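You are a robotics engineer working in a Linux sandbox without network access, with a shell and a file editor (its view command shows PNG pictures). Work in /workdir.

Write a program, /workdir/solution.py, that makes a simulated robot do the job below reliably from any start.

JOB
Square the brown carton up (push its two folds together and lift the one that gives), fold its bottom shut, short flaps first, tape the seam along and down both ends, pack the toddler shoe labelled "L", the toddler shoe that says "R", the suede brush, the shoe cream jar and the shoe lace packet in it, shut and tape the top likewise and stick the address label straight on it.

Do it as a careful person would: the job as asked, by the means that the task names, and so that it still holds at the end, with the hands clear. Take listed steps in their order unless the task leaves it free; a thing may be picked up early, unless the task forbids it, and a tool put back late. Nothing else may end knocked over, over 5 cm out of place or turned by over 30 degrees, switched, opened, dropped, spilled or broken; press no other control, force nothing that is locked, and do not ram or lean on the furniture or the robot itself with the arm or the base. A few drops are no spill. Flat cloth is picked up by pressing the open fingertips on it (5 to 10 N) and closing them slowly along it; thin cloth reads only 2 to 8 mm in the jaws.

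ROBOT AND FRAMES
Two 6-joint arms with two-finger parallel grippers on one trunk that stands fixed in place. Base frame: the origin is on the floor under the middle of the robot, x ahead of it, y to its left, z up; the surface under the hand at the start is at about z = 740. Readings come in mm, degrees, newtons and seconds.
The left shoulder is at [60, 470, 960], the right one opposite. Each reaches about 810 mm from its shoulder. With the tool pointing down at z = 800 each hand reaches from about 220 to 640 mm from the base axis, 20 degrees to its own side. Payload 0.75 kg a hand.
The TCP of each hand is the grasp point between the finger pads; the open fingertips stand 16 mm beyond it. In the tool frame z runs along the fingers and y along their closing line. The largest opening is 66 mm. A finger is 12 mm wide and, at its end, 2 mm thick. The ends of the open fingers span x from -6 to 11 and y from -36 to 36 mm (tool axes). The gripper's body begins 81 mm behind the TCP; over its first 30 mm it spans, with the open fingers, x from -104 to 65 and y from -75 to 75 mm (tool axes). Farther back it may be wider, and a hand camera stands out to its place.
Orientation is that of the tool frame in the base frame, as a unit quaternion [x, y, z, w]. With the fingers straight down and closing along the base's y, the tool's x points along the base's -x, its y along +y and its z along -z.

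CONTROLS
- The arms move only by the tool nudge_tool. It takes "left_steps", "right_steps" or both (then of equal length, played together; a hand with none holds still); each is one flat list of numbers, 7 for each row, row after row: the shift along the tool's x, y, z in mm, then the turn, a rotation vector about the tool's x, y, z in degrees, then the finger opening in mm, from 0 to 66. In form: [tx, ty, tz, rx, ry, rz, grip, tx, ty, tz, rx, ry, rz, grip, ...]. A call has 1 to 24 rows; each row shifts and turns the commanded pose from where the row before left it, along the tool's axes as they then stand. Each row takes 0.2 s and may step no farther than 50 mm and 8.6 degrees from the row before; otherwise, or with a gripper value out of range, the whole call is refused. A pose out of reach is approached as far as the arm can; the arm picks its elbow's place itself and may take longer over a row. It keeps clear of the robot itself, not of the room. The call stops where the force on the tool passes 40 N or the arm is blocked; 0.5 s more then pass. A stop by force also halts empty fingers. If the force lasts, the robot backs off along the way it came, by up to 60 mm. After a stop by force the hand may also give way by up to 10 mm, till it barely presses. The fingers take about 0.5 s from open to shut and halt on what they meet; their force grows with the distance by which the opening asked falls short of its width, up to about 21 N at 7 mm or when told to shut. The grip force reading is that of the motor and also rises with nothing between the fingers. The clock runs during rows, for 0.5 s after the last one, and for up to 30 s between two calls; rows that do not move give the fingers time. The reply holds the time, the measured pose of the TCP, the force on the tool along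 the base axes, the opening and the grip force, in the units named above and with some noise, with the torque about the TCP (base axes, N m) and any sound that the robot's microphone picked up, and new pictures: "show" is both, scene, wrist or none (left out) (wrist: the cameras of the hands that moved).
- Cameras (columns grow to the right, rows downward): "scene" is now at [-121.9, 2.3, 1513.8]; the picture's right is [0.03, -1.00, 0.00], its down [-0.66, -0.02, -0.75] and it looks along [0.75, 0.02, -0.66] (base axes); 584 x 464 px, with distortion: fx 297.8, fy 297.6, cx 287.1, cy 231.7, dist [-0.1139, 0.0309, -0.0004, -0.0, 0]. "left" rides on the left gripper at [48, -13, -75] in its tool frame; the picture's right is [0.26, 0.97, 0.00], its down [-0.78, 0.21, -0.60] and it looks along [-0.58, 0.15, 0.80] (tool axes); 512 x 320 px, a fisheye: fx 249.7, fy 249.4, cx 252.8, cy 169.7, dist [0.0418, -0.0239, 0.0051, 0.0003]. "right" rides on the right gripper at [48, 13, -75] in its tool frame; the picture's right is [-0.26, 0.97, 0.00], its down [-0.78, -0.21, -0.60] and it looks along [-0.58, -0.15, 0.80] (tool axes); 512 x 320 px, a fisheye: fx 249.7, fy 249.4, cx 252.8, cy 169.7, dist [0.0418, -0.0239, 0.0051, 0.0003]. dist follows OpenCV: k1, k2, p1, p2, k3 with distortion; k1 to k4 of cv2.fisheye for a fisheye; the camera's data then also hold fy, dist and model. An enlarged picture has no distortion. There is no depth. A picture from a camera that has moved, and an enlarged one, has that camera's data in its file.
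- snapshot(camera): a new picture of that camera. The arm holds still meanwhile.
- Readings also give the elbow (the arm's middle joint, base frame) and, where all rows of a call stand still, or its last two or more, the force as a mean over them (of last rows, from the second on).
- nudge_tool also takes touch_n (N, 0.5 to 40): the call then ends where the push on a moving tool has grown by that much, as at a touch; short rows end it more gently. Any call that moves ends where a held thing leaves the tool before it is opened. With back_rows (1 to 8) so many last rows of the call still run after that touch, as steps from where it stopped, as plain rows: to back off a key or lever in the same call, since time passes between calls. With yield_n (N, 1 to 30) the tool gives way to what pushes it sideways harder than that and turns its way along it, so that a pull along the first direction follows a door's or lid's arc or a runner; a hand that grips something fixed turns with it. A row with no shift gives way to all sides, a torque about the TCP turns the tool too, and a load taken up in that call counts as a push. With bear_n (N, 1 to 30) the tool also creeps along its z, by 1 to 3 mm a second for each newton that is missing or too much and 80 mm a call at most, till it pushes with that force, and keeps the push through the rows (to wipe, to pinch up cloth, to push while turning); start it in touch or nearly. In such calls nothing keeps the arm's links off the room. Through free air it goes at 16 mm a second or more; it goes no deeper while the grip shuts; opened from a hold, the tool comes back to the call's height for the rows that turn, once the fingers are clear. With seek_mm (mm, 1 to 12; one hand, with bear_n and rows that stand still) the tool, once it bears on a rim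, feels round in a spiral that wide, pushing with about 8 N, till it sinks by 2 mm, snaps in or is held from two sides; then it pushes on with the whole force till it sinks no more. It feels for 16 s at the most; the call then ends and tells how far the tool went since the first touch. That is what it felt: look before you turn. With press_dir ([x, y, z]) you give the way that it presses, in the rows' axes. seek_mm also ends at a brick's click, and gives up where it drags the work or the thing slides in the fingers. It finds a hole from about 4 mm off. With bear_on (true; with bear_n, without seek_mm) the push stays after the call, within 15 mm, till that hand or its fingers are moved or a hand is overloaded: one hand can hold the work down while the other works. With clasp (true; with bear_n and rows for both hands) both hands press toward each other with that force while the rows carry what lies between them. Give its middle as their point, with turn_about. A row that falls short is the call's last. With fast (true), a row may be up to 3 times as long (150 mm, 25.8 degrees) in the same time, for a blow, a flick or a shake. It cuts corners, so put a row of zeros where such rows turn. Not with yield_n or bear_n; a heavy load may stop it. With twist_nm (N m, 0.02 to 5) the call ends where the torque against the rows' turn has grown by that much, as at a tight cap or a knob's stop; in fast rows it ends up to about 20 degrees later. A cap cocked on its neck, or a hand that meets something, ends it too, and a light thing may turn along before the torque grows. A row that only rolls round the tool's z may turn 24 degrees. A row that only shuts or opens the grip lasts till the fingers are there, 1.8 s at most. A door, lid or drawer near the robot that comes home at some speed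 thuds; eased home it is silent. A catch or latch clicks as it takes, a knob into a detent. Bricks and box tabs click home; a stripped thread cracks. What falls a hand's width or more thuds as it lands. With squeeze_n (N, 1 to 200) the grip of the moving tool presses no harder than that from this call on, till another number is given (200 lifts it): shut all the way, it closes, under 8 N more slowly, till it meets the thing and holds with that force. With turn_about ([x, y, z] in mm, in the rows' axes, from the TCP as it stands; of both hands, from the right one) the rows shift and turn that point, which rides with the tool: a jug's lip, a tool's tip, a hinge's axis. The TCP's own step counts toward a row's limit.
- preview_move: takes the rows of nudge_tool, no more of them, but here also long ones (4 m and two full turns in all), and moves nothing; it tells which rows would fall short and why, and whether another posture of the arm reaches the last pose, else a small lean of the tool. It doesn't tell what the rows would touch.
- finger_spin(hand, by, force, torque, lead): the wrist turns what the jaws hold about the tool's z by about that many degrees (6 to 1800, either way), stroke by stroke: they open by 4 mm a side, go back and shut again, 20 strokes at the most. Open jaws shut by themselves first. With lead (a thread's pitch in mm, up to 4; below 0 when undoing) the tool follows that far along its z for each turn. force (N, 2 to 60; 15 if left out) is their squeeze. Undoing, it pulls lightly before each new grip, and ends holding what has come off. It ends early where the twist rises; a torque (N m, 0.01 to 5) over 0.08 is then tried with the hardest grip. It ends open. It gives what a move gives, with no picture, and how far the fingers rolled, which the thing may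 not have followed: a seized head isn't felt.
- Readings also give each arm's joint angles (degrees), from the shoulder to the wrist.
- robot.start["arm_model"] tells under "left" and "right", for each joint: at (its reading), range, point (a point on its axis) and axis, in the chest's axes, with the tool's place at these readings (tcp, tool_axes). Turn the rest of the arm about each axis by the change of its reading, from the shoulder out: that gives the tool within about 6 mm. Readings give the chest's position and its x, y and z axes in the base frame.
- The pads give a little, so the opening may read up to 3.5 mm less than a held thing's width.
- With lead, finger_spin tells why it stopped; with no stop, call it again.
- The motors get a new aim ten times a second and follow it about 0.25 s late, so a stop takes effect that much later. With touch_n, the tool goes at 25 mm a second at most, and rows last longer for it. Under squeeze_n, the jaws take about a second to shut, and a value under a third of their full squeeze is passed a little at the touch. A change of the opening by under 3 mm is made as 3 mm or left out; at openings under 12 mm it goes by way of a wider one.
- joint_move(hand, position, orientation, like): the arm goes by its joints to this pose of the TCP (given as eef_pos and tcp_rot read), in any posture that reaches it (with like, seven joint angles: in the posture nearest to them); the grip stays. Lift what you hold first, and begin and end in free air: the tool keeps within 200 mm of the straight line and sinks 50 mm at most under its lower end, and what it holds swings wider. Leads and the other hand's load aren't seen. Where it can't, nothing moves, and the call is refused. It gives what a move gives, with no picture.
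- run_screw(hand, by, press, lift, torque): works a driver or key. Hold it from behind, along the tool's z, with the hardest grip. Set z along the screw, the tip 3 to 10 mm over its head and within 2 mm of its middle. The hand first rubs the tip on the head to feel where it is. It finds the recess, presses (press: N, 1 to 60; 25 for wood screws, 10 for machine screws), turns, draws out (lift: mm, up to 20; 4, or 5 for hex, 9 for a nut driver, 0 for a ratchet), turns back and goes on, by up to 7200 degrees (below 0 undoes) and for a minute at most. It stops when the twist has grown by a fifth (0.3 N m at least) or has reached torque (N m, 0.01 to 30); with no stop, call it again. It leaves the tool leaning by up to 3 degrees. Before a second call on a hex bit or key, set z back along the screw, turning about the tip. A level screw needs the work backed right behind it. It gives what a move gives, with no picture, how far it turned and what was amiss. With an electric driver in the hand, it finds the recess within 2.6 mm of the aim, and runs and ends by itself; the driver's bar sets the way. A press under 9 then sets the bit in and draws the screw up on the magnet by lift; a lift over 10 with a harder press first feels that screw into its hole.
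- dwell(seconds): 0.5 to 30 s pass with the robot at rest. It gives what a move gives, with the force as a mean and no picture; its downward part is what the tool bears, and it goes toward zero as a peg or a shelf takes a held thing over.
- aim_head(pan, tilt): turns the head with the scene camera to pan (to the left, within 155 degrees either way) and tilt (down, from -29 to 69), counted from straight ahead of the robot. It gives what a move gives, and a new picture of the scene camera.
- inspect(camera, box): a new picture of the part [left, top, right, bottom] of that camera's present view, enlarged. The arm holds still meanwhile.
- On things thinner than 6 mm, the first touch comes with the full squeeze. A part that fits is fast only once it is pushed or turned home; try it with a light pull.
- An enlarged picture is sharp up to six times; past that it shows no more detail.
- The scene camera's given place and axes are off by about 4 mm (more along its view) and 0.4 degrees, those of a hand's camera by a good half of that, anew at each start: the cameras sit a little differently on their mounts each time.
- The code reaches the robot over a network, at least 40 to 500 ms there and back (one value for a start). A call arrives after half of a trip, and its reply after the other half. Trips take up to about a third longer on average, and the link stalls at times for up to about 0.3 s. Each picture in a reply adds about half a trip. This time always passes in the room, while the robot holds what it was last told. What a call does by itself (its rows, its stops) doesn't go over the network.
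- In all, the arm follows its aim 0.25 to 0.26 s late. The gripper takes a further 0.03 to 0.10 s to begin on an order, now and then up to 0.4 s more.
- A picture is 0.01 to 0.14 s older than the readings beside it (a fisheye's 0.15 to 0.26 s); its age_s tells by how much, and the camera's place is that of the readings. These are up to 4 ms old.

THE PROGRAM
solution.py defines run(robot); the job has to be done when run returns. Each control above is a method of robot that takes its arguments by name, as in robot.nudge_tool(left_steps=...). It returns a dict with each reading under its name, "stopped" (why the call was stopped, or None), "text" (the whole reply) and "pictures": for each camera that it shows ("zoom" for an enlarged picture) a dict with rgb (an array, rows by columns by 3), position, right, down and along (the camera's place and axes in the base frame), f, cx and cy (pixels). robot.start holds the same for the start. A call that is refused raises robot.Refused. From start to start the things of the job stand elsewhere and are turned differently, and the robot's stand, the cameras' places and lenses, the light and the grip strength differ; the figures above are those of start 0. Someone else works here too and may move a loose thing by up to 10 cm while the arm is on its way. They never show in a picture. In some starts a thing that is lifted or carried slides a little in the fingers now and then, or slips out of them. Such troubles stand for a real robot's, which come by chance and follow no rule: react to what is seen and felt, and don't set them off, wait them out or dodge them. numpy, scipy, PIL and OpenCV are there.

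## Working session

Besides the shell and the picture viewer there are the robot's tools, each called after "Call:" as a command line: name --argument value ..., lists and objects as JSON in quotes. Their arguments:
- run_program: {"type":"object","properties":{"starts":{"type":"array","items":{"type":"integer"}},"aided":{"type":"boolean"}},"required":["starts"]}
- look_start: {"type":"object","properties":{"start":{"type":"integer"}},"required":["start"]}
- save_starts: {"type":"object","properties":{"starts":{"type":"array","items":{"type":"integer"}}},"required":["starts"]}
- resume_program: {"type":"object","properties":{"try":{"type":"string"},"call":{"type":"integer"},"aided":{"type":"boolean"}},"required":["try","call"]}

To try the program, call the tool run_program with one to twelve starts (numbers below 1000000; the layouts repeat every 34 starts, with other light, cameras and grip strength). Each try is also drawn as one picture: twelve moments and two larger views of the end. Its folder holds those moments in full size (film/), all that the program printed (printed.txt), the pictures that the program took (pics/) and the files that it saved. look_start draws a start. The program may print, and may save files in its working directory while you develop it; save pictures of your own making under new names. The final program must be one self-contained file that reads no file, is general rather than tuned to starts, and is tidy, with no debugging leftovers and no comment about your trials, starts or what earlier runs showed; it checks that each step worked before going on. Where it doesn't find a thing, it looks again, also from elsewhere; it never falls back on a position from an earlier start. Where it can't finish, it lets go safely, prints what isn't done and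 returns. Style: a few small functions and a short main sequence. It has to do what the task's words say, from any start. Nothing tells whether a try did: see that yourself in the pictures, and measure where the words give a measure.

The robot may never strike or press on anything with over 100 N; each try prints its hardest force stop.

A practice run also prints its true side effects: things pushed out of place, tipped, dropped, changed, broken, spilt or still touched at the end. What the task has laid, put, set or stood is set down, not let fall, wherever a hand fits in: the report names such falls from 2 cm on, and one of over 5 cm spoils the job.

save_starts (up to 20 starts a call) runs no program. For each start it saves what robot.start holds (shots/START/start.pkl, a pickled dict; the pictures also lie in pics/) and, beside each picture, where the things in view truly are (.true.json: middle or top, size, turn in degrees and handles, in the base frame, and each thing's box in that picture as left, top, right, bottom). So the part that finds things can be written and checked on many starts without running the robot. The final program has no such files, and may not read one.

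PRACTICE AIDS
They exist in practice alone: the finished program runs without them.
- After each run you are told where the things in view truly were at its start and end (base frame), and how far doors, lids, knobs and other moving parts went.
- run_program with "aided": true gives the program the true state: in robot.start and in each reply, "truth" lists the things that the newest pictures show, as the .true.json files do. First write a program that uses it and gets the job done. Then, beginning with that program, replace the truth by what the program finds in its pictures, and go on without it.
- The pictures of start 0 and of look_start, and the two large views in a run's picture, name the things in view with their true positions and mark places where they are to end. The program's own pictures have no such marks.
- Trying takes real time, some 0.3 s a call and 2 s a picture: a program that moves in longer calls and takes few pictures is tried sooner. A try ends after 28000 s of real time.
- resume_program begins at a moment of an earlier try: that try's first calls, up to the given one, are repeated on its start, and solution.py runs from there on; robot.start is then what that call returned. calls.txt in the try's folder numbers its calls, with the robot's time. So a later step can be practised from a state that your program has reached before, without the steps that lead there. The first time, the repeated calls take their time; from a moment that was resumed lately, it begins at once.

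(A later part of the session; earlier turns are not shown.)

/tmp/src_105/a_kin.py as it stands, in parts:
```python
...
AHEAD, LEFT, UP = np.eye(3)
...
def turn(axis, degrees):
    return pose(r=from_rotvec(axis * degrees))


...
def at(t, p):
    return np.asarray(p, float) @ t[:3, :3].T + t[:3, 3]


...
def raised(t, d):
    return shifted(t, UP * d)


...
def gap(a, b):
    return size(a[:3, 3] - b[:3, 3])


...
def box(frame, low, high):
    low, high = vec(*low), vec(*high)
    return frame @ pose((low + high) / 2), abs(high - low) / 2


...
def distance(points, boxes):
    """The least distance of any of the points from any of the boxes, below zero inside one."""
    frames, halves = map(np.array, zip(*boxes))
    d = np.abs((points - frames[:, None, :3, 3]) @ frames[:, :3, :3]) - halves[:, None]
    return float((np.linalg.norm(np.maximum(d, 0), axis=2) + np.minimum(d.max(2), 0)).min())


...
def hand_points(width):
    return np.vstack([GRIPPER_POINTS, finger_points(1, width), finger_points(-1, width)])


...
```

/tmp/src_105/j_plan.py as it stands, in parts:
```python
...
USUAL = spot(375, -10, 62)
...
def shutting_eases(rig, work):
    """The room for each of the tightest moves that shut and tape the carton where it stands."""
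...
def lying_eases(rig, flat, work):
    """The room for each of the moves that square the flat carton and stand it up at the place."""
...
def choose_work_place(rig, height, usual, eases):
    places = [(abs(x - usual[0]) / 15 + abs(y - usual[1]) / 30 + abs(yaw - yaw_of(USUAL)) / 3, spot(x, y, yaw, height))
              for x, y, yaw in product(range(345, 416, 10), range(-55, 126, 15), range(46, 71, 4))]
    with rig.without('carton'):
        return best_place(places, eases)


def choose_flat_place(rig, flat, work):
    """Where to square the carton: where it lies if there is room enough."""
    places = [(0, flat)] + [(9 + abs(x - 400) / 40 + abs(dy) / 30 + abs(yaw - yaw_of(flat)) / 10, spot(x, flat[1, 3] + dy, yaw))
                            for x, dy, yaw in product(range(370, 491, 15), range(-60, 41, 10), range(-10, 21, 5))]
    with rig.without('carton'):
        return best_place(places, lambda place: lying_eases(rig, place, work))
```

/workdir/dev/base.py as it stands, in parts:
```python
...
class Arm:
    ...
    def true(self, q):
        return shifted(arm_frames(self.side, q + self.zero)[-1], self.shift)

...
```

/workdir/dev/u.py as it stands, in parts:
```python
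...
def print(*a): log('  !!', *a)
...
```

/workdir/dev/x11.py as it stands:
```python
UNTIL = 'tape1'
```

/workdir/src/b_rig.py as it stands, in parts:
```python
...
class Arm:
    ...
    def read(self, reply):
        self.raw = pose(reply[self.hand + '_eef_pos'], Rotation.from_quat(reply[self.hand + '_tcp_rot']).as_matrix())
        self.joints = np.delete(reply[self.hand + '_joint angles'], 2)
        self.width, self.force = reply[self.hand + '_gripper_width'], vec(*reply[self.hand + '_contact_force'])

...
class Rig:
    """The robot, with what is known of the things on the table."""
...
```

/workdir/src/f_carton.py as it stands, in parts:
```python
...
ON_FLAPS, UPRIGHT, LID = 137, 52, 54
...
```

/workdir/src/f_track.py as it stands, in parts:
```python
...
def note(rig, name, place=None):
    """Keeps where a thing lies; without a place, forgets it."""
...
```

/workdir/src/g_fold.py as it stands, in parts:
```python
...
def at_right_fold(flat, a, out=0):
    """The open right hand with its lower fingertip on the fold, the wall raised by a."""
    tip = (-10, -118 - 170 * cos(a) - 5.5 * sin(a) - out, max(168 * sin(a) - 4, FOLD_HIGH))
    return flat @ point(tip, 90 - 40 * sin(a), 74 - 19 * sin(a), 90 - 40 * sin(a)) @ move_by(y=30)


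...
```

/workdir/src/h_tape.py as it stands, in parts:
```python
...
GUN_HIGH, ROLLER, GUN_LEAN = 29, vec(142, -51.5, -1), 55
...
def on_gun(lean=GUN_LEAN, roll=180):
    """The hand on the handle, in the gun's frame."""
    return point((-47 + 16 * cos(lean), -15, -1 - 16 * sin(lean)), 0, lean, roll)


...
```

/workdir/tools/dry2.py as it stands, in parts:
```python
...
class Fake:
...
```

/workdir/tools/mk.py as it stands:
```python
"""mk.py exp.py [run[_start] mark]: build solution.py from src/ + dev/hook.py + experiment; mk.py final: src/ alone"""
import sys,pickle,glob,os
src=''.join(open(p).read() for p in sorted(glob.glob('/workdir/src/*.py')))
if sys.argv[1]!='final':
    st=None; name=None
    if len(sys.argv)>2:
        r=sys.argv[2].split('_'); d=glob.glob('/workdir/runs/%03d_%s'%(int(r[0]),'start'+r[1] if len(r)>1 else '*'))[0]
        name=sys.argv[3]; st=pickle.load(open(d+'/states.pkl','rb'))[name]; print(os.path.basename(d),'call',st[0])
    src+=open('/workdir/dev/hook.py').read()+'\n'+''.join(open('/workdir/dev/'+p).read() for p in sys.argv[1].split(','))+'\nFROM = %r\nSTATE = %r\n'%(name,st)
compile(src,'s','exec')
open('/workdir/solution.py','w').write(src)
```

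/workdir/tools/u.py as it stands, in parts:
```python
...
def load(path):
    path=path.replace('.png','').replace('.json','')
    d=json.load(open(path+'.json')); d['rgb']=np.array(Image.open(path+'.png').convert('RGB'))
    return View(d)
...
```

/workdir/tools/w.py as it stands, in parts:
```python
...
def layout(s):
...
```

```bash
cd /workdir && cat src/k_main.py; cat tools/m.sh
```

```text
# ---------------------------------------------------------------- the steps of the job

def survey(rig):
    """Learns how far arms and cameras are off, and finds what is on the table."""
    rig.blocks['unseen'] = [box(pose(), (200, -700, 700), (900, 700, 815)), box(pose(), (620, -450, 700), (900, 450, 1040))]
    rig.park(*SIDE)
    rig.overview = View(rig.call('aim_head', pan=0, tilt=52)['pictures']['scene'])
    note_carton(rig, Flat(spot(420, 105, 0)).find(rig.overview, 225))
    note_carton(rig, Flat(survey_flat(rig, look_at_carton(rig).place)))
    unmoved(rig)
    rig.overview.hide(corners(rig.carton.boxes()))
    rig.leaflet = find_placard(rig.overview)
    rig.blocks['leaflet'] = [box(rig.leaflet @ turn(LEFT, 26), (0, -225, -60), (150, 225, 320))]
    for hand in SIDE:
        look_round(rig, hand)
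    del rig.blocks['unseen']


def make_room(rig):
    """Draws the tape gun aside if the hand could not take it from beside the carton at the usual work place."""
    gun, carton = look_at_gun(rig), box(USUAL, (-88, -123, 0), (88, 123, ON_FLAPS + LID))

    def eases(place):
        yield distance(at(place @ on_gun(85, 0), hand_points(50)), [carton]) + 8
        yield 15 if place is gun else drawing_ease(rig, gun, place)

    with rig.without('gun'):
        aside = best_place([(0, gun)] + [(8 + d / 20, shifted(gun, -d * LEFT)) for d in range(30, 111, 10)], eases)
    if aside is not gun:
        shift_gun(rig, gun, aside)


def square_up(rig):
    """Draws the flat carton to where there is room for it, and opens it into a tube."""
    rig.work = choose_work_place(rig, ON_FLAPS, USUAL[:2, 3], lambda work: shutting_eases(rig, work))
    goal = choose_flat_place(rig, rig.carton.place, rig.work)
    if goal is not rig.carton.place:
        slide_flat(rig, rig.carton.place, goal)
        expect(gap(look_at_carton(rig).place, goal) < 25, 'the flat carton has not followed the fingers')
    lift_fold(rig, rig.carton.place, (0, 1, -1, 2, -2)[rig.fails])
    rig.holder = 'right'
    note_carton(rig, Carton(rig.carton.place, LYING, flaps(), flaps()))


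def true_up(rig):
    """The hand that holds the tube down leans it till its walls stand square, and then bears on it firmly."""
    arm = rig.arms[rig.holder]
    for _ in range(3):
        if abs(look_at_carton(rig, 40).shear) < 1.3:
            break
        rig.move(speed=25, rest=2, **{arm.hand: shifted(arm.aim, -170 * sin(rig.carton.shear) * rig.carton.place[:3, 1])})
    if arm is rig.right and arm.force[2] < 24:
        rig.move(speed=25, rest=2, right=arm.pushing(arm.aim, (arm.force[2] - 26) * UP))
    return rig.carton.place


def start_near_short(rig):
    fold_lying(rig, true_up(rig), 'left')
    confirm_flaps(rig, flaps(near=STARTED), 'the short flap has sprung open')


def start_far_short(rig):
    if rig.holder == 'right':
        take_over(rig, rig.carton.place)
        rig.holder = 'left'
    flat = true_up(rig)
    fold_lying(rig, flat, 'right')
    confirm_flaps(rig, flaps(near=STARTED, far=STARTED), 'the short flap has sprung open')
    rig.move(left=[on_tube(flat, 50), shifted(on_tube(flat, 70), flat[:3, :3] @ (-80, 160, 0))])
    rig.holder = None


def upend(rig, move, expected, otherwise):
    """Lets the picture tell whether a move has worked: the carton may stand as it should though it has slipped."""
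    try:
        move()
    except Trouble as trouble:
        otherwise = str(trouble)
        withdraw(rig)
    confirm(rig, expected, otherwise, 0.6)


def stand_bottom_up(rig):
    flat = look_at_carton(rig).place
    standing = Carton(raised(rig.work, -ON_FLAPS), move_by(z=ON_FLAPS), rig.carton.upper, flaps())
    upend(rig, lambda: stand_up(rig, flat, rig.work), standing, 'the carton does not stand')


def in_reach(rig, eases=shutting_eases):
    """The carton's frame; if it has strayed too far from the work place, it is first carried back."""
    with rig.without('carton'):
        here, there = (min(eases(rig, frame)) for frame in (rig.carton.frame, rig.work))
    if here < min(there - 7, 0):
        carry(rig, moving(rig.carton.frame, rig.work))
        rig.carton.place = rig.work @ inv(rig.carton.attitude)
        look_at_carton(rig)
    return rig.carton.frame


def fold_shorts(rig):
    sink_shorts(rig, in_reach(rig), min(rig.carton.upper[1], STARTED))
    confirm_flaps(rig, flaps(near=68, far=75), 'the short flaps have sprung open')


def fold_first_long(rig):
    fold_right_long(rig, in_reach(rig))
    confirm_flaps(rig, flaps(48, 88, 0, 86), 'the long flap has sprung open')


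def fold_last_long(rig):
    fold_left_long(rig, in_reach(rig))
    confirm_flaps(rig, SHUT, 'the long flaps are not down')
    rig.holder = 'left'


def tape_seam(rig):
    """Tapes the seam while the left hand holds it shut, and once more if the tape has gaps."""
    if not rig.holder:
        fold_last_long(rig)
    work = rig.carton.frame
    gun = take_gun(rig, work)
    rig.holder, rig.carton.upper = None, LOOSE
    with or_else(lambda: put_gun(rig, gun, work)):
        roll_tape(rig, work)
        put_gun(rig, gun, work)
    rig.park('right')
    confirm_flaps(rig, SHUT, 'the tape does not hold the flaps')
    expect(tape_on(rig) or rig.fails > 1, 'a part of the seam is without tape')


def turn_over(rig):
    high = in_reach(rig)
    low = choose_work_place(rig, UPRIGHT, high[:2, 3], lambda work: turning_eases(rig, high, work))
    upright = Carton(raised(low, -UPRIGHT), move_by(z=UPRIGHT), flaps(), SHUT)
    upend(rig, lambda: carry(rig, turning(high, low)), upright, 'the carton has not turned over')
    rig.work = low
    rig.park('right')


def choose_thing(rig):
    """The next thing to pack and how to take it; one that lies too far off is drawn in first."""
    for _ in range(6):
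        look_round(rig, 'left')
        plans = {name: plan_grasp(rig, name) for name in WANTED['left'] if name not in rig.packed}
        name = max(plans, key=lambda name: min(plans[name][0], 4))
        if plans[name][0] >= 0:
            return name, *plans[name][1:]
        draw_in(rig, max(plans, key=lambda name: plan_drawing(rig, name)[0]))
        rig.park('left')
    raise Trouble('none of the things can be taken')


def pack_one(rig):
    """Packs a thing; one that slips out of the fingers over the open carton is in it, too."""
    if len(rig.packed) == len(WANTED['left']):
        return
    rig.park('left')
    look_at_carton(rig)
    work = in_reach(rig, packing_eases)
    name, place, lean = choose_thing(rig)
    kind = kind_of(name)
    way = lowering(work, kind, *slot(kind, rig.packed), lean)
    hand = pick(rig, name, place, lean)
    with or_else(lambda: put_back(rig, kind, hand)):
        try:
            rig.move(left=raised(hand, 70))
            rig.go('left', densely(way))
            unmoved(rig)
            set_down(rig, kind, way)
        finally:
            if not carrying_one(rig, kind) and (abs(at(inv(work), rig.left.tcp[:3, 3])[:2]) < (75, 110)).all():
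                rig.packed.append(name)


def fetch_label(rig):
    rig.park('left')
    look_at_carton(rig)
    work = in_reach(rig) if rig.fails else rig.carton.frame
    label = raised(look_at(rig, 'right', 'label'), LABEL_HIGH)
    goal, az = plan_label(rig, label, work)
    take_label(rig, label, goal, az)
    expect(label_over(rig, goal), 'the label is not in the fingers')
    rig.holder, rig.labelling = 'right', (inv(work) @ goal, az)


def stick_label(rig):
    goal, az = rig.labelling
    with suppress(Trouble):
        unmoved(rig)
    lay_label(rig, rig.carton.frame @ goal, az)
    rig.holder = None
    rig.park('right')


def smooth_label(rig):
    goal, _ = rig.labelling
    press_label(rig, rig.carton.frame @ goal)
    rig.park('left')
    expect(label_straight(rig, look_at_carton(rig).frame @ goal), 'the label is not straight on the lid')


def gun_back_home(rig):
    """Draws the gun back to where it lay at first, or close by if the carton is in the way."""
    astray = lambda gun: gap(gun, rig.gun_home) > 35 or size(twist(gun, rig.gun_home)) > 15
    gun = look_at_gun(rig)
    if astray(gun):
        places = [(size(d) / 5, shifted(rig.gun_home, (*d, 0))) for d in product((-12, 0, 12), (-22, -11, 0))]
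        with rig.without('gun'):
            goal = best_place(places, lambda place: [drawing_ease(rig, gun, place)])
        expect(not astray(shift_gun(rig, gun, goal)), 'the tape gun has not followed the hand')


def let_go(rig, arm):
    """Lowers what the hand holds till it rests on something, and opens the fingers."""
    with suppress(Trouble):
        for touch, way in ((None, 8), (12, 500)):
            rig.move(speed=25, touch=touch, **{arm.hand: raised(arm.aim, np.clip(TABLE + 30 - arm.aim[2, 3], -way, 0))})
    rig.jaws(arm.hand, min(arm.width + 20, 66))


def withdraw(rig):
    """Lets go and takes the hands clear, but for one that holds the carton or the label: a stop has made that one slack."""
    for hand, arm in rig.arms.items():
        if hand == rig.holder:
            with suppress(Trouble):
                rig.move(speed=25, rest=1, **{hand: arm.aim})
            continue
        arm.aim = arm.tcp
        with suppress(Trouble):
            if arm.grip == 0 and arm.width > 1:
                let_go(rig, arm)
            arm.unload()
            if arm.tcp[2, 3] < 1020:
                rig.move(speed=90, **{hand: raised(back(arm.aim, 45), 30)})
                rig.move(**{hand: raised(arm.aim, 50)})
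        with suppress(Trouble):
            rig.park(hand)


def attempt(rig, what, step):
    """Tries a step up to five times, each time from a fresh look; says whether it has worked."""
    for rig.fails in range(5):
        try:
            if rig.fails and step is not survey:
                look_at_carton(rig)
            step(rig)
            return True
        except Trouble as trouble:
            print(f'Trouble while trying to {what}: {trouble}')
            withdraw(rig)
    return False


def shutting(end):
    return [(f'fold the short flaps of the {end}', fold_shorts), (f'fold a long flap of the {end}', fold_first_long),
            (f'fold the last flap of the {end}', fold_last_long), (f'tape the {end}', tape_seam)]


JOB = [('look the table over', survey), ('make room to work', make_room), ('square the carton up', square_up),
       ('start one short flap', start_near_short), ('start the other short flap', start_far_short),
       ('stand the carton bottom up', stand_bottom_up), *shutting('bottom'), ('turn the carton over', turn_over),
       *[(f'pack the {nth} thing', pack_one) for nth in ('first', 'second', 'third', 'fourth', 'fifth')], *shutting('top'),
       ('fetch the label', fetch_label), ('stick the label on', stick_label), ('press the label down', smooth_label)]


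def run(robot):
    rig = Rig(robot)
    undone = [what for what, _ in dropwhile(lambda step: attempt(rig, *step), JOB)]
    rig.holder = None
    withdraw(rig)
    if rig.gun_home is not None and not attempt(rig, 'put the tape gun back', gun_back_home):
        undone.append('put the tape gun back')
    withdraw(rig)
    print('Not done: ' + '; '.join(undone) if undone else 'All done.')
#!/bin/bash
# m.sh run: troubles, stops and tape logs only
for d in /workdir/runs/$(printf %03d $1)_*; do echo "-- $(basename $d)"; grep -E '!!|STOP|GAVE|FAIL|REFUSED|^   > (slide|shift|draw|carry)|^   ~ (\[|tints)' $d/log.txt | sed -e "s/\['//g; s/'\]//g; s/', '/:/g" -e 's/  */ /g' -e 's/Trouble while trying to //' | cut -c1-${W:-150} | awk '/^ > |tints/{printf "%s;",$0; p=1; next}{if(p)print ""; p=0; print}END{if(p)print ""}' | sed -e 's/ ~ tints/ T/g' -e 's/ > //g'; done
```

```bash
cd /workdir && cat tools/dry4.py; cat tools/ed.py; cat tools/u.py | head -60; ls shots | tr '\n' ' '
```

```text
"""dry4.py starts: kinematic dry run of src/ with ideal perception; reports reach, clearance and time"""
exec(open('/workdir/tools/dry2.py').read().split("if __name__")[0])
exec(open('/workdir/tools/w.py').read().split("def fake_rig")[0].split('\n',1)[1])
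import traceback; LEAF=pickle.load(open("/workdir/v/leaflets.pkl","rb"))
SRC=''.join(open(p).read() for p in sorted(glob.glob('/workdir/src/*.py'))).replace('if apart() > flat_span','if 0 and flat_span')
for st in map(int,sys.argv[1:] or range(34)):
    ns={}; exec(compile(SRC,'sol','exec'),ns); t0=time.time()
    F,Gn,A,I=layout(st); fake=Fake(pickle.load(open(f'/workdir/shots/{st}/start.pkl','rb')),[])
    true={{'shoe2':'other shoe'}.get(k,k):p for k,p in I.items()}; true.update(gun=Gn,label=A); worst={}; rng=np.random.default_rng(int(os.environ.get('J',0))*100+st)
    for k in list(true)[:5]*('J' in os.environ):
        for _ in range(30):
            p=shifted(true[k],np.r_[rng.uniform(-70,70,2),0])@turn(UP,rng.uniform(-20,20))
            if distance(corners([thing_box(k.split()[-1],p)],15),[thing_box(j.split()[-1],true[j]) for j in list(true)[:-2] if j!=k]+[box(F,(-150,-300,0),(150,130,50)),box(pose(),(0,-900,0),(250,900,900)),box(LEAF[st],(-10,-230,0),(140,230,300))])>10 and k in NAMES or k=='other shoe' and 0: true[k]=p; break
    L=[]; R=[]
    ns['WANTED']={h:[n for n in v if n in true] for h,v in ns['WANTED'].items()}
    ns['JOB']=[j for j in ns['JOB'] if 'fifth' not in j[0] or len(true)==7]
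    def look_round(g,hand):
        R[:]=[g]
        for n in ns['WANTED'][hand]:
            if n not in g.packed: ns['note'](g,n,true[n])
    def look_closely(g,hand,n): ns['note'](g,n,true[n]); return true[n]
    def found(self,v,reach):
        self.agreement,self.shear=1,0
        if type(self).__name__=='Flat': self.place=true.get('flat',F)
        return self
    def rake(g,n,r=ns['draw_in']):
        m,o,h,e=ns['plan_drawing'](g,n); L.append('%s(%d %d) %s:%d'%(n,*true[n][:2,3],'pinch' if o>60 else 'rake',m))
        r(g,n)
        true[n]=shifted(true[n],(e-h)[:3,3]*(1,1,0)*(1 if o>60 else .8))
    def shift_gun(g,a,b,r=ns['shift_gun']): true['gun']=raised(b,-29); L.append('shift'); return r(g,a,b)
    def slide_flat(g,a,b,r=ns['slide_flat']): r(g,a,b); true['flat']=b; L.append('slide')
    def plan_label(g,l,w,r=ns['plan_label'],bp=ns['best_place']):
        def spy(ps,es): b=bp(ps,es); L.append('label %s az%d %s'%(at(inv(w),b[0][:3,3])[:2],b[1],[int(e) for e in es(b)])); return b
        ns['best_place']=spy
        try: return r(g,l,w)
        finally: ns['best_place']=bp
    ns['plan_label']=plan_label
    def expect(h,o):
        if 'fingers' not in o and 'label' not in o and not h: raise ns['Trouble'](o)
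    ns['Carton'].find=ns['Flat'].find=found
    ns.update(shift_gun=shift_gun,slide_flat=slide_flat,look_round=look_round,look_closely=look_closely,survey_flat=lambda g,f:F,find_placard=lambda v:LEAF[st],peek=lambda *a:0,
              expect=expect,draw_in=rake,print=lambda *a:'All' in a[0] or L.append('\n   '+' '.join(a)[-50:]+str([(f.name,f.lineno) for f in traceback.extract_tb(sys.exc_info()[2])][1:4])),find=lambda *a:[(1,pose())],tape_on=lambda g:1,check_hold=lambda g:0,label_over=lambda *a:1,label_straight=lambda *a:1,holds=lambda *a:1)
    def each():
        fr=[f.name for f in traceback.extract_stack() if f.filename=='sol']; where=[n for n in fr if n not in ('run','attempt','move','call','f','settle','jaws','roll','snap')][-1:]
        for h,side in SIDE.items():
            q=np.delete(fake.r[h+'_joint angles'],2); w=fake.r[h+'_gripper_width']; P=at(fake.T[h],hand_points(float(round(w)))); o='left' if side<0 else 'right'
            m={'q3':q[2]-37,'lim':joint_room(q)-3,'stand':distance(P,[STAND])-3,'arm':distance(P,arm_boxes(-side,np.delete(fake.r[o+'_joint angles'],2),fake.r[o+'_gripper_width'])[2:])+(10 if 'fold_right_long' in where else -3)}
            if h=='left' and where[0] in('draw_in','pick'): m['carton']=distance(P,R[0].blocks['carton'])
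            for k,v in m.items():
                key=(*where,h[0],k)
                if v<worst.get(key,0): worst[key]=v
    fake.each=each
    ns['run'](fake)
    print(st,*['%s:%d'%('/'.join(k),v) for k,v in worst.items()],'t%d cpu%d'%(fake.r['time_s'],time.time()-t0),*[l[:190] for l in dict.fromkeys(L)],flush=True)
def sub(p,a,b,n=1):
    s=open(p).read(); assert a in s,(p,a); open(p,'w').write(s.replace(a,b) if n==0 else s.replace(a,b,n))
def between(p,a,b,new):
    s=open(p).read(); i=s.index(a); j=s.index(b,i) if b else len(s); open(p,'w').write(s[:i]+new+s[j:])
"""helpers for the src/ generation"""
import sys,json,pickle,glob,os,time
from PIL import Image
exec(compile(''.join(open(p).read() for p in sorted(glob.glob('/workdir/src/*.py'))),'src','exec'))
np.set_printoptions(precision=1,suppress=True,linewidth=200)
def load(path):
    path=path.replace('.png','').replace('.json','')
    d=json.load(open(path+'.json')); d['rgb']=np.array(Image.open(path+'.png').convert('RGB'))
    return View(d)
def save(a,n='a'): Image.fromarray(a).save(f'/workdir/v/{n}.png')
def rdir(n,s=None): return glob.glob('/workdir/runs/%03d_%s'%(n,'*' if s is None else f'start{s}'))[0]
def rdirs(n): return sorted(glob.glob('/workdir/runs/%03d_*'%n),key=lambda d:int(d.split('start')[1]))
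def trace(d): return pickle.load(open(d+'/trace.pkl','rb'))
def shots(d):
    """(trace entry, camera, View) for each picture of a run"""
    fs=[f for f in sorted(glob.glob(d+'/pics/*.png'),key=lambda f:int(os.path.basename(f).split('_')[0])) if '/000_' not in f]
    es=[(t,c) for t in trace(d) for c in t['pics']]
    return [(t,c,f) for (t,c),f in zip(es,fs[len(fs)-len(es):])]
def tile(I,c,scale=1):
    I=[cv2.resize(i,None,fx=scale,fy=scale,interpolation=cv2.INTER_AREA) for i in I]
    h=max(i.shape[0] for i in I); w=max(i.shape[1] for i in I)
    I=[np.pad(i,((0,h-i.shape[0]),(0,w-i.shape[1]),(0,0))) for i in I]; I+=[I[0]*0]*(-len(I)%c)
    return np.vstack([np.hstack(I[i:i+c]) for i in range(0,len(I),c)])
def text(im,s,k=.6): return cv2.putText(np.ascontiguousarray(im),str(s),(4,int(26*k)),0,k,(0,255,0),2 if k>.5 else 1)
def things(s):
    out={}
    for c in ('scene','left','right'):
        for t in json.load(open(f'/workdir/shots/{s}/pics/000_{c}.true.json'))['things']:
            n=t['name']
            if n=='toddler shoe' and n in out and out[n]['centre']!=t['centre']: n='toddler shoe2'
            out.setdefault(n,t)
    return out
0 1 10 1000 1001 1002 1003 1004 1005 1006 1007 1008 1009 1010 1011 1012 1013 1014 1015 1016 1017 1018 1019 1020 1021 1022 1023 1024 1025 1026 1027 1028 1029 1030 1031 1032 1033 1034 1035 1036 1037 1038 1039 1040 1041 1042 1043 1044 1045 1046 1047 1048 1049 1050 1051 1052 1053 1054 1055 1056 1057 1058 11 12 13 14 146 15 16 17 18 19 2 20 21 22 23 24 25 26 27 28 29 3 30 31 32 33 4 5 6 7 8 9 
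```

```bash
cd /workdir && python3 tools/mk.py u.py,x11.py && echo built
```

```text
built
```

```bash
cd /workdir && cat > /tmp/le.py <<'E'
exec(open('/workdir/tools/dry2.py').read().split("if __name__")[0])
exec(open('/workdir/tools/w.py').read().split("def fake_rig")[0].split('\n',1)[1])
LEAF=pickle.load(open("/workdir/v/leaflets.pkl","rb"))
for st in map(int,sys.argv[1:] or range(34)):
    F,Gn,A,I=layout(st); fake=Fake(pickle.load(open(f'/workdir/shots/{st}/start.pkl','rb')),[])
    g=Rig(fake); true={{'shoe2':'other shoe'}.get(k,k):p for k,p in I.items()}; true.update(gun=Gn,label=A)
    for k,p in true.items(): note(g,k,p)
    g.blocks['leaflet'] = [box(LEAF[st] @ turn(LEFT, 26), (0, -225, -60), (150, 225, 320))]
    work = choose_work_place(g, ON_FLAPS, USUAL[:2, 3], lambda work: shutting_eases(g, work))
    goal = choose_flat_place(g, F, work)
    gun=raised(Gn,GUN_HIGH)
    e=distance(at(gun @ on_gun(85, 0), hand_points(50)), [box(USUAL, (-88, -123, 0), (88, 123, ON_FLAPS + LID))]) + 8
    d=[int(distance(at(at_right_fold(goal,0,o),hand_points(60)),g.blocks['gun'])) for o in (0,19,33)]
    print(st,'stay' if goal is F else 'slide %d'%gap(goal,F),[int(e) for e in lying_eases(g,goal,work)],'gun d',d,'room',int(e),flush=True)
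E
time python3 /tmp/le.py
```

```text
0 stay [34, 12, 15, 6, 23, 41, 12, 24] gun d [18, 10, 4] room 109
1 slide 61 [37, 11, 24, 18, 28, 39, 12, 19] gun d [36, 23, 17] room 155
2 slide 55 [0, 7, 10, -1, 27, 34, 12, 7] gun d [12, 4, -4] room 157
3 stay [6, 13, 8, 8, 27, 37, 12, 11] gun d [14, 0, -4] room 147
4 slide 36 [4, 13, 6, 6, 5, 39, 12, 7] gun d [10, 1, 0] room 156
5 stay [3, 14, 13, 29, 14, 37, 12, 8] gun d [18, 10, 4] room 15
6 slide 22 [5, 14, 18, 4, 4, 39, 12, 7] gun d [33, 26, 27] room 180
7 stay [0, 14, 13, -1, 14, 37, 12, 6] gun d [18, 10, 4] room 15
8 slide 64 [27, 16, 24, 16, 22, 35, 12, 19] gun d [30, 20, 18] room 55
9 slide 64 [27, 16, 24, 16, 22, 35, 12, 19] gun d [30, 20, 18] room 55
10 stay [5, 6, 15, -1, 30, 38, 12, 10] gun d [18, 10, 4] room 205
11 stay [20, 14, 15, 32, 16, 42, 18, 26] gun d [18, 10, 4] room 55
12 slide 22 [18, 28, 12, 31, 26, 38, 12, 19] gun d [15, 9, 0] room 106
13 stay [37, 6, 15, -1, 19, 37, 12, 30] gun d [18, 10, 4] room 59
14 slide 22 [19, 28, 12, 31, 26, 38, 12, 19] gun d [15, 9, 0] room 106
15 stay [35, 15, 8, 3, 25, 35, 12, 15] gun d [14, 1, -4] room 135
16 stay [8, 0, 17, 4, 3, 39, 12, 7] gun d [27, 17, 11] room 203
17 stay [22, 15, 10, 33, 14, 38, 14, 28] gun d [42, 34, 26] room 64
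18 stay [30, 20, 15, 1, 29, 37, 12, 10] gun d [18, 10, 4] room 198
19 stay [-1, 26, 16, -3, 16, 35, 12, 3] gun d [35, 31, 33] room 200
20 stay [14, 0, 8, -1, 19, 39, 12, 17] gun d [14, 0, -4] room 81
21 slide 96 [10, 12, 11, 10, 29, 42, 12, 15] gun d [13, 7, 0] room 170
22 stay [9, 11, 12, 1, 25, 36, 12, 7] gun d [15, 9, 0] room 146
23 slide 21 [13, 13, 13, 14, 20, 37, 12, 23] gun d [30, 20, 17] room 106
24 slide 32 [14, 13, 13, 17, 24, 38, 12, 21] gun d [16, 9, 2] room 142
25 stay [39, 11, 8, 7, 28, 39, 12, 13] gun d [13, 0, -4] room 177
26 slide 58 [29, 11, 15, 16, 16, 33, 12, 20] gun d [20, 10, 4] room 59
27 slide 95 [4, 12, 11, 3, 4, 33, 12, 7] gun d [13, 5, 7] room 68
28 slide 63 [11, 16, 24, 6, 16, 35, 12, 7] gun d [33, 19, 6] room -20
29 slide 26 [8, 13, 19, 16, 15, 35, 12, 7] gun d [32, 27, 16] room -29
30 stay [11, 14, 15, -2, 24, 38, 12, 27] gun d [18, 10, 4] room 106
31 slide 100 [13, 13, 13, 25, 24, 39, 12, 18] gun d [17, 10, 2] room 100
32 slide 34 [13, 8, 12, 6, 20, 35, 12, 27] gun d [16, 9, 1] room 99
33 stay [12, 6, 15, -1, 24, 38, 12, 18] gun d [18, 10, 4] room 106
real	1m1.301s
user	1m0.383s
sys	0m0.668s
```

```bash
cd /workdir && cut -c1-200 runs/109_start1044/log.txt | head -50
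```

```text
  !f ['_run_code', 'survey'] a 0.83 (404 69 -8) moved 39 err [-4.4 -2.5 -0.2]
   f ['survey', 'look_at_carton'] a 0.72 (402 68 -8) moved 1 err [-6.  -3.4 -0.2]
   f ['survey', 'unmoved'] a 0.73 (410 71 -8) moved 0 err [ 0.9  0.5 -0.4]
   n ['take_stock'] shoe (395 271 -6) new err [2.3 1.  1.7]
   n ['take_stock'] other shoe (399 437 5) new err [ 5.2 -0.3 -3.7]
   n ['take_stock'] brush (628 121 82) new err [ 0.3 -4.1 -2.9]
   n ['take_stock'] jar (650 299 -11) new err [ 4.2 -5.2 -0. ]
   n ['take_stock'] packet (516 347 112) new err [ 2.   3.9 -2.9]
   n ['take_stock'] gun (499 -276 -13) new err [1.2 0.4 0.8]
   n ['take_stock'] label (565 -492 23) new err [-1.3  0.  -1.2]
== survey call 35 t 56.4 real 55 cpu 4
   n ['look_closely'] gun (497 -275 -13) moved 2 err [-1.   1.6  1.1]
== room call 37 t 60.0 real 64 cpu 4
   > slide_flat (409 71 -8) (415 71 10)
   f ['slide_flat', 'unmoved'] a 0.72 (410 71 -8) moved 0 err [ 0.9  0.6 -0.4]
   f ['square_up', 'look_at_carton'] a 0.74 (413 73 9) moved 3 err [ 1.2 -0.1 -0.2]
   f ['lift_fold', 'unmoved'] a 0.81 (413 73 9) moved 0 err [ 1.3 -0.1 -0.3]
  !f ['lift_fold', 'opened'] a 0.48 (388 73 8) moved 24 err [-23.1  88.8  -0.9] [0 0 0 0] sh -78.9
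  !! Trouble while trying to square the carton up: the folds do not give
   f ['_run_code', 'look_at_carton'] a 0.77 (413 72 9) moved 0 err [ 1.3  0.1 -0.2]
   f ['lift_fold', 'unmoved'] a 0.80 (413 72 9) moved 0 err [ 1.3  0.1 -0.2]
  !f ['lift_fold', 'opened'] a 0.62 (406 78 14) moved 6 err [-11.   75.1   4.6] [0 0 0 0] sh -78.3
   #73 STOP ['attempt', 'square_up', 'lift_fold', 'move'] stopped in row 11 (right hand): the arm was blocked (hand on something outside); the commanded pose is now the measured one
  !! Trouble while trying to square the carton up: stopped in row 11 (right hand): the arm was blocked (hand on something outside); the commanded pose is now the measured one
  !f ['_run_code', 'look_at_carton'] a 0.80 (425 93 13) moved 24 err [ 0.9  0.3 -0.7]
   f ['lift_fold', 'unmoved'] a 0.81 (425 93 13) moved 0 err [ 1.   0.4 -0.6]
  !f ['lift_fold', 'opened'] a 0.41 (435 93 16) moved 14 err [ 7.2 65.8  2.2] [0 0 0 0] sh -71.3
  !! Trouble while trying to square the carton up: the folds do not give
  !f ['_run_code', 'look_at_carton'] a 0.76 (431 72 14) moved 22 err [ 0.9 -0.1 -0.5]
   > slide_flat (431 72 14) (415 72 10)
   f ['slide_flat', 'unmoved'] a 0.75 (432 72 14) moved 0 err [ 1.  -0.3 -0.5]
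   f ['square_up', 'look_at_carton'] a 0.71 (420 71 10) moved 11 err [ 0.7 -0.3  0.2]
   f ['lift_fold', 'unmoved'] a 0.80 (420 71 10) moved 0 err [ 0.7 -0.3  0.1]
  !f ['lift_fold', 'opened'] a 0.42 (412 71 10) moved 11 err [-11.2  68.3  -0.1] [0 0 0 0] sh -70.2
  !! Trouble while trying to square the carton up: the folds do not give
   f ['_run_code', 'look_at_carton'] a 0.77 (423 64 10) moved 7 err [0.5 0.6 0.2]
   f ['lift_fold', 'unmoved'] a 0.78 (423 64 10) moved 0 err [0.7 0.6 0.2]
  !f ['lift_fold', 'opened'] a 0.62 (406 39 10) moved 37 err [-21.2  70.   -1.4] [0 0 0 0] sh -74.5
  !! Trouble while trying to square the carton up: the folds do not give
GAVE UP square
== end call 144 t 249.3 real 259 cpu 24
```

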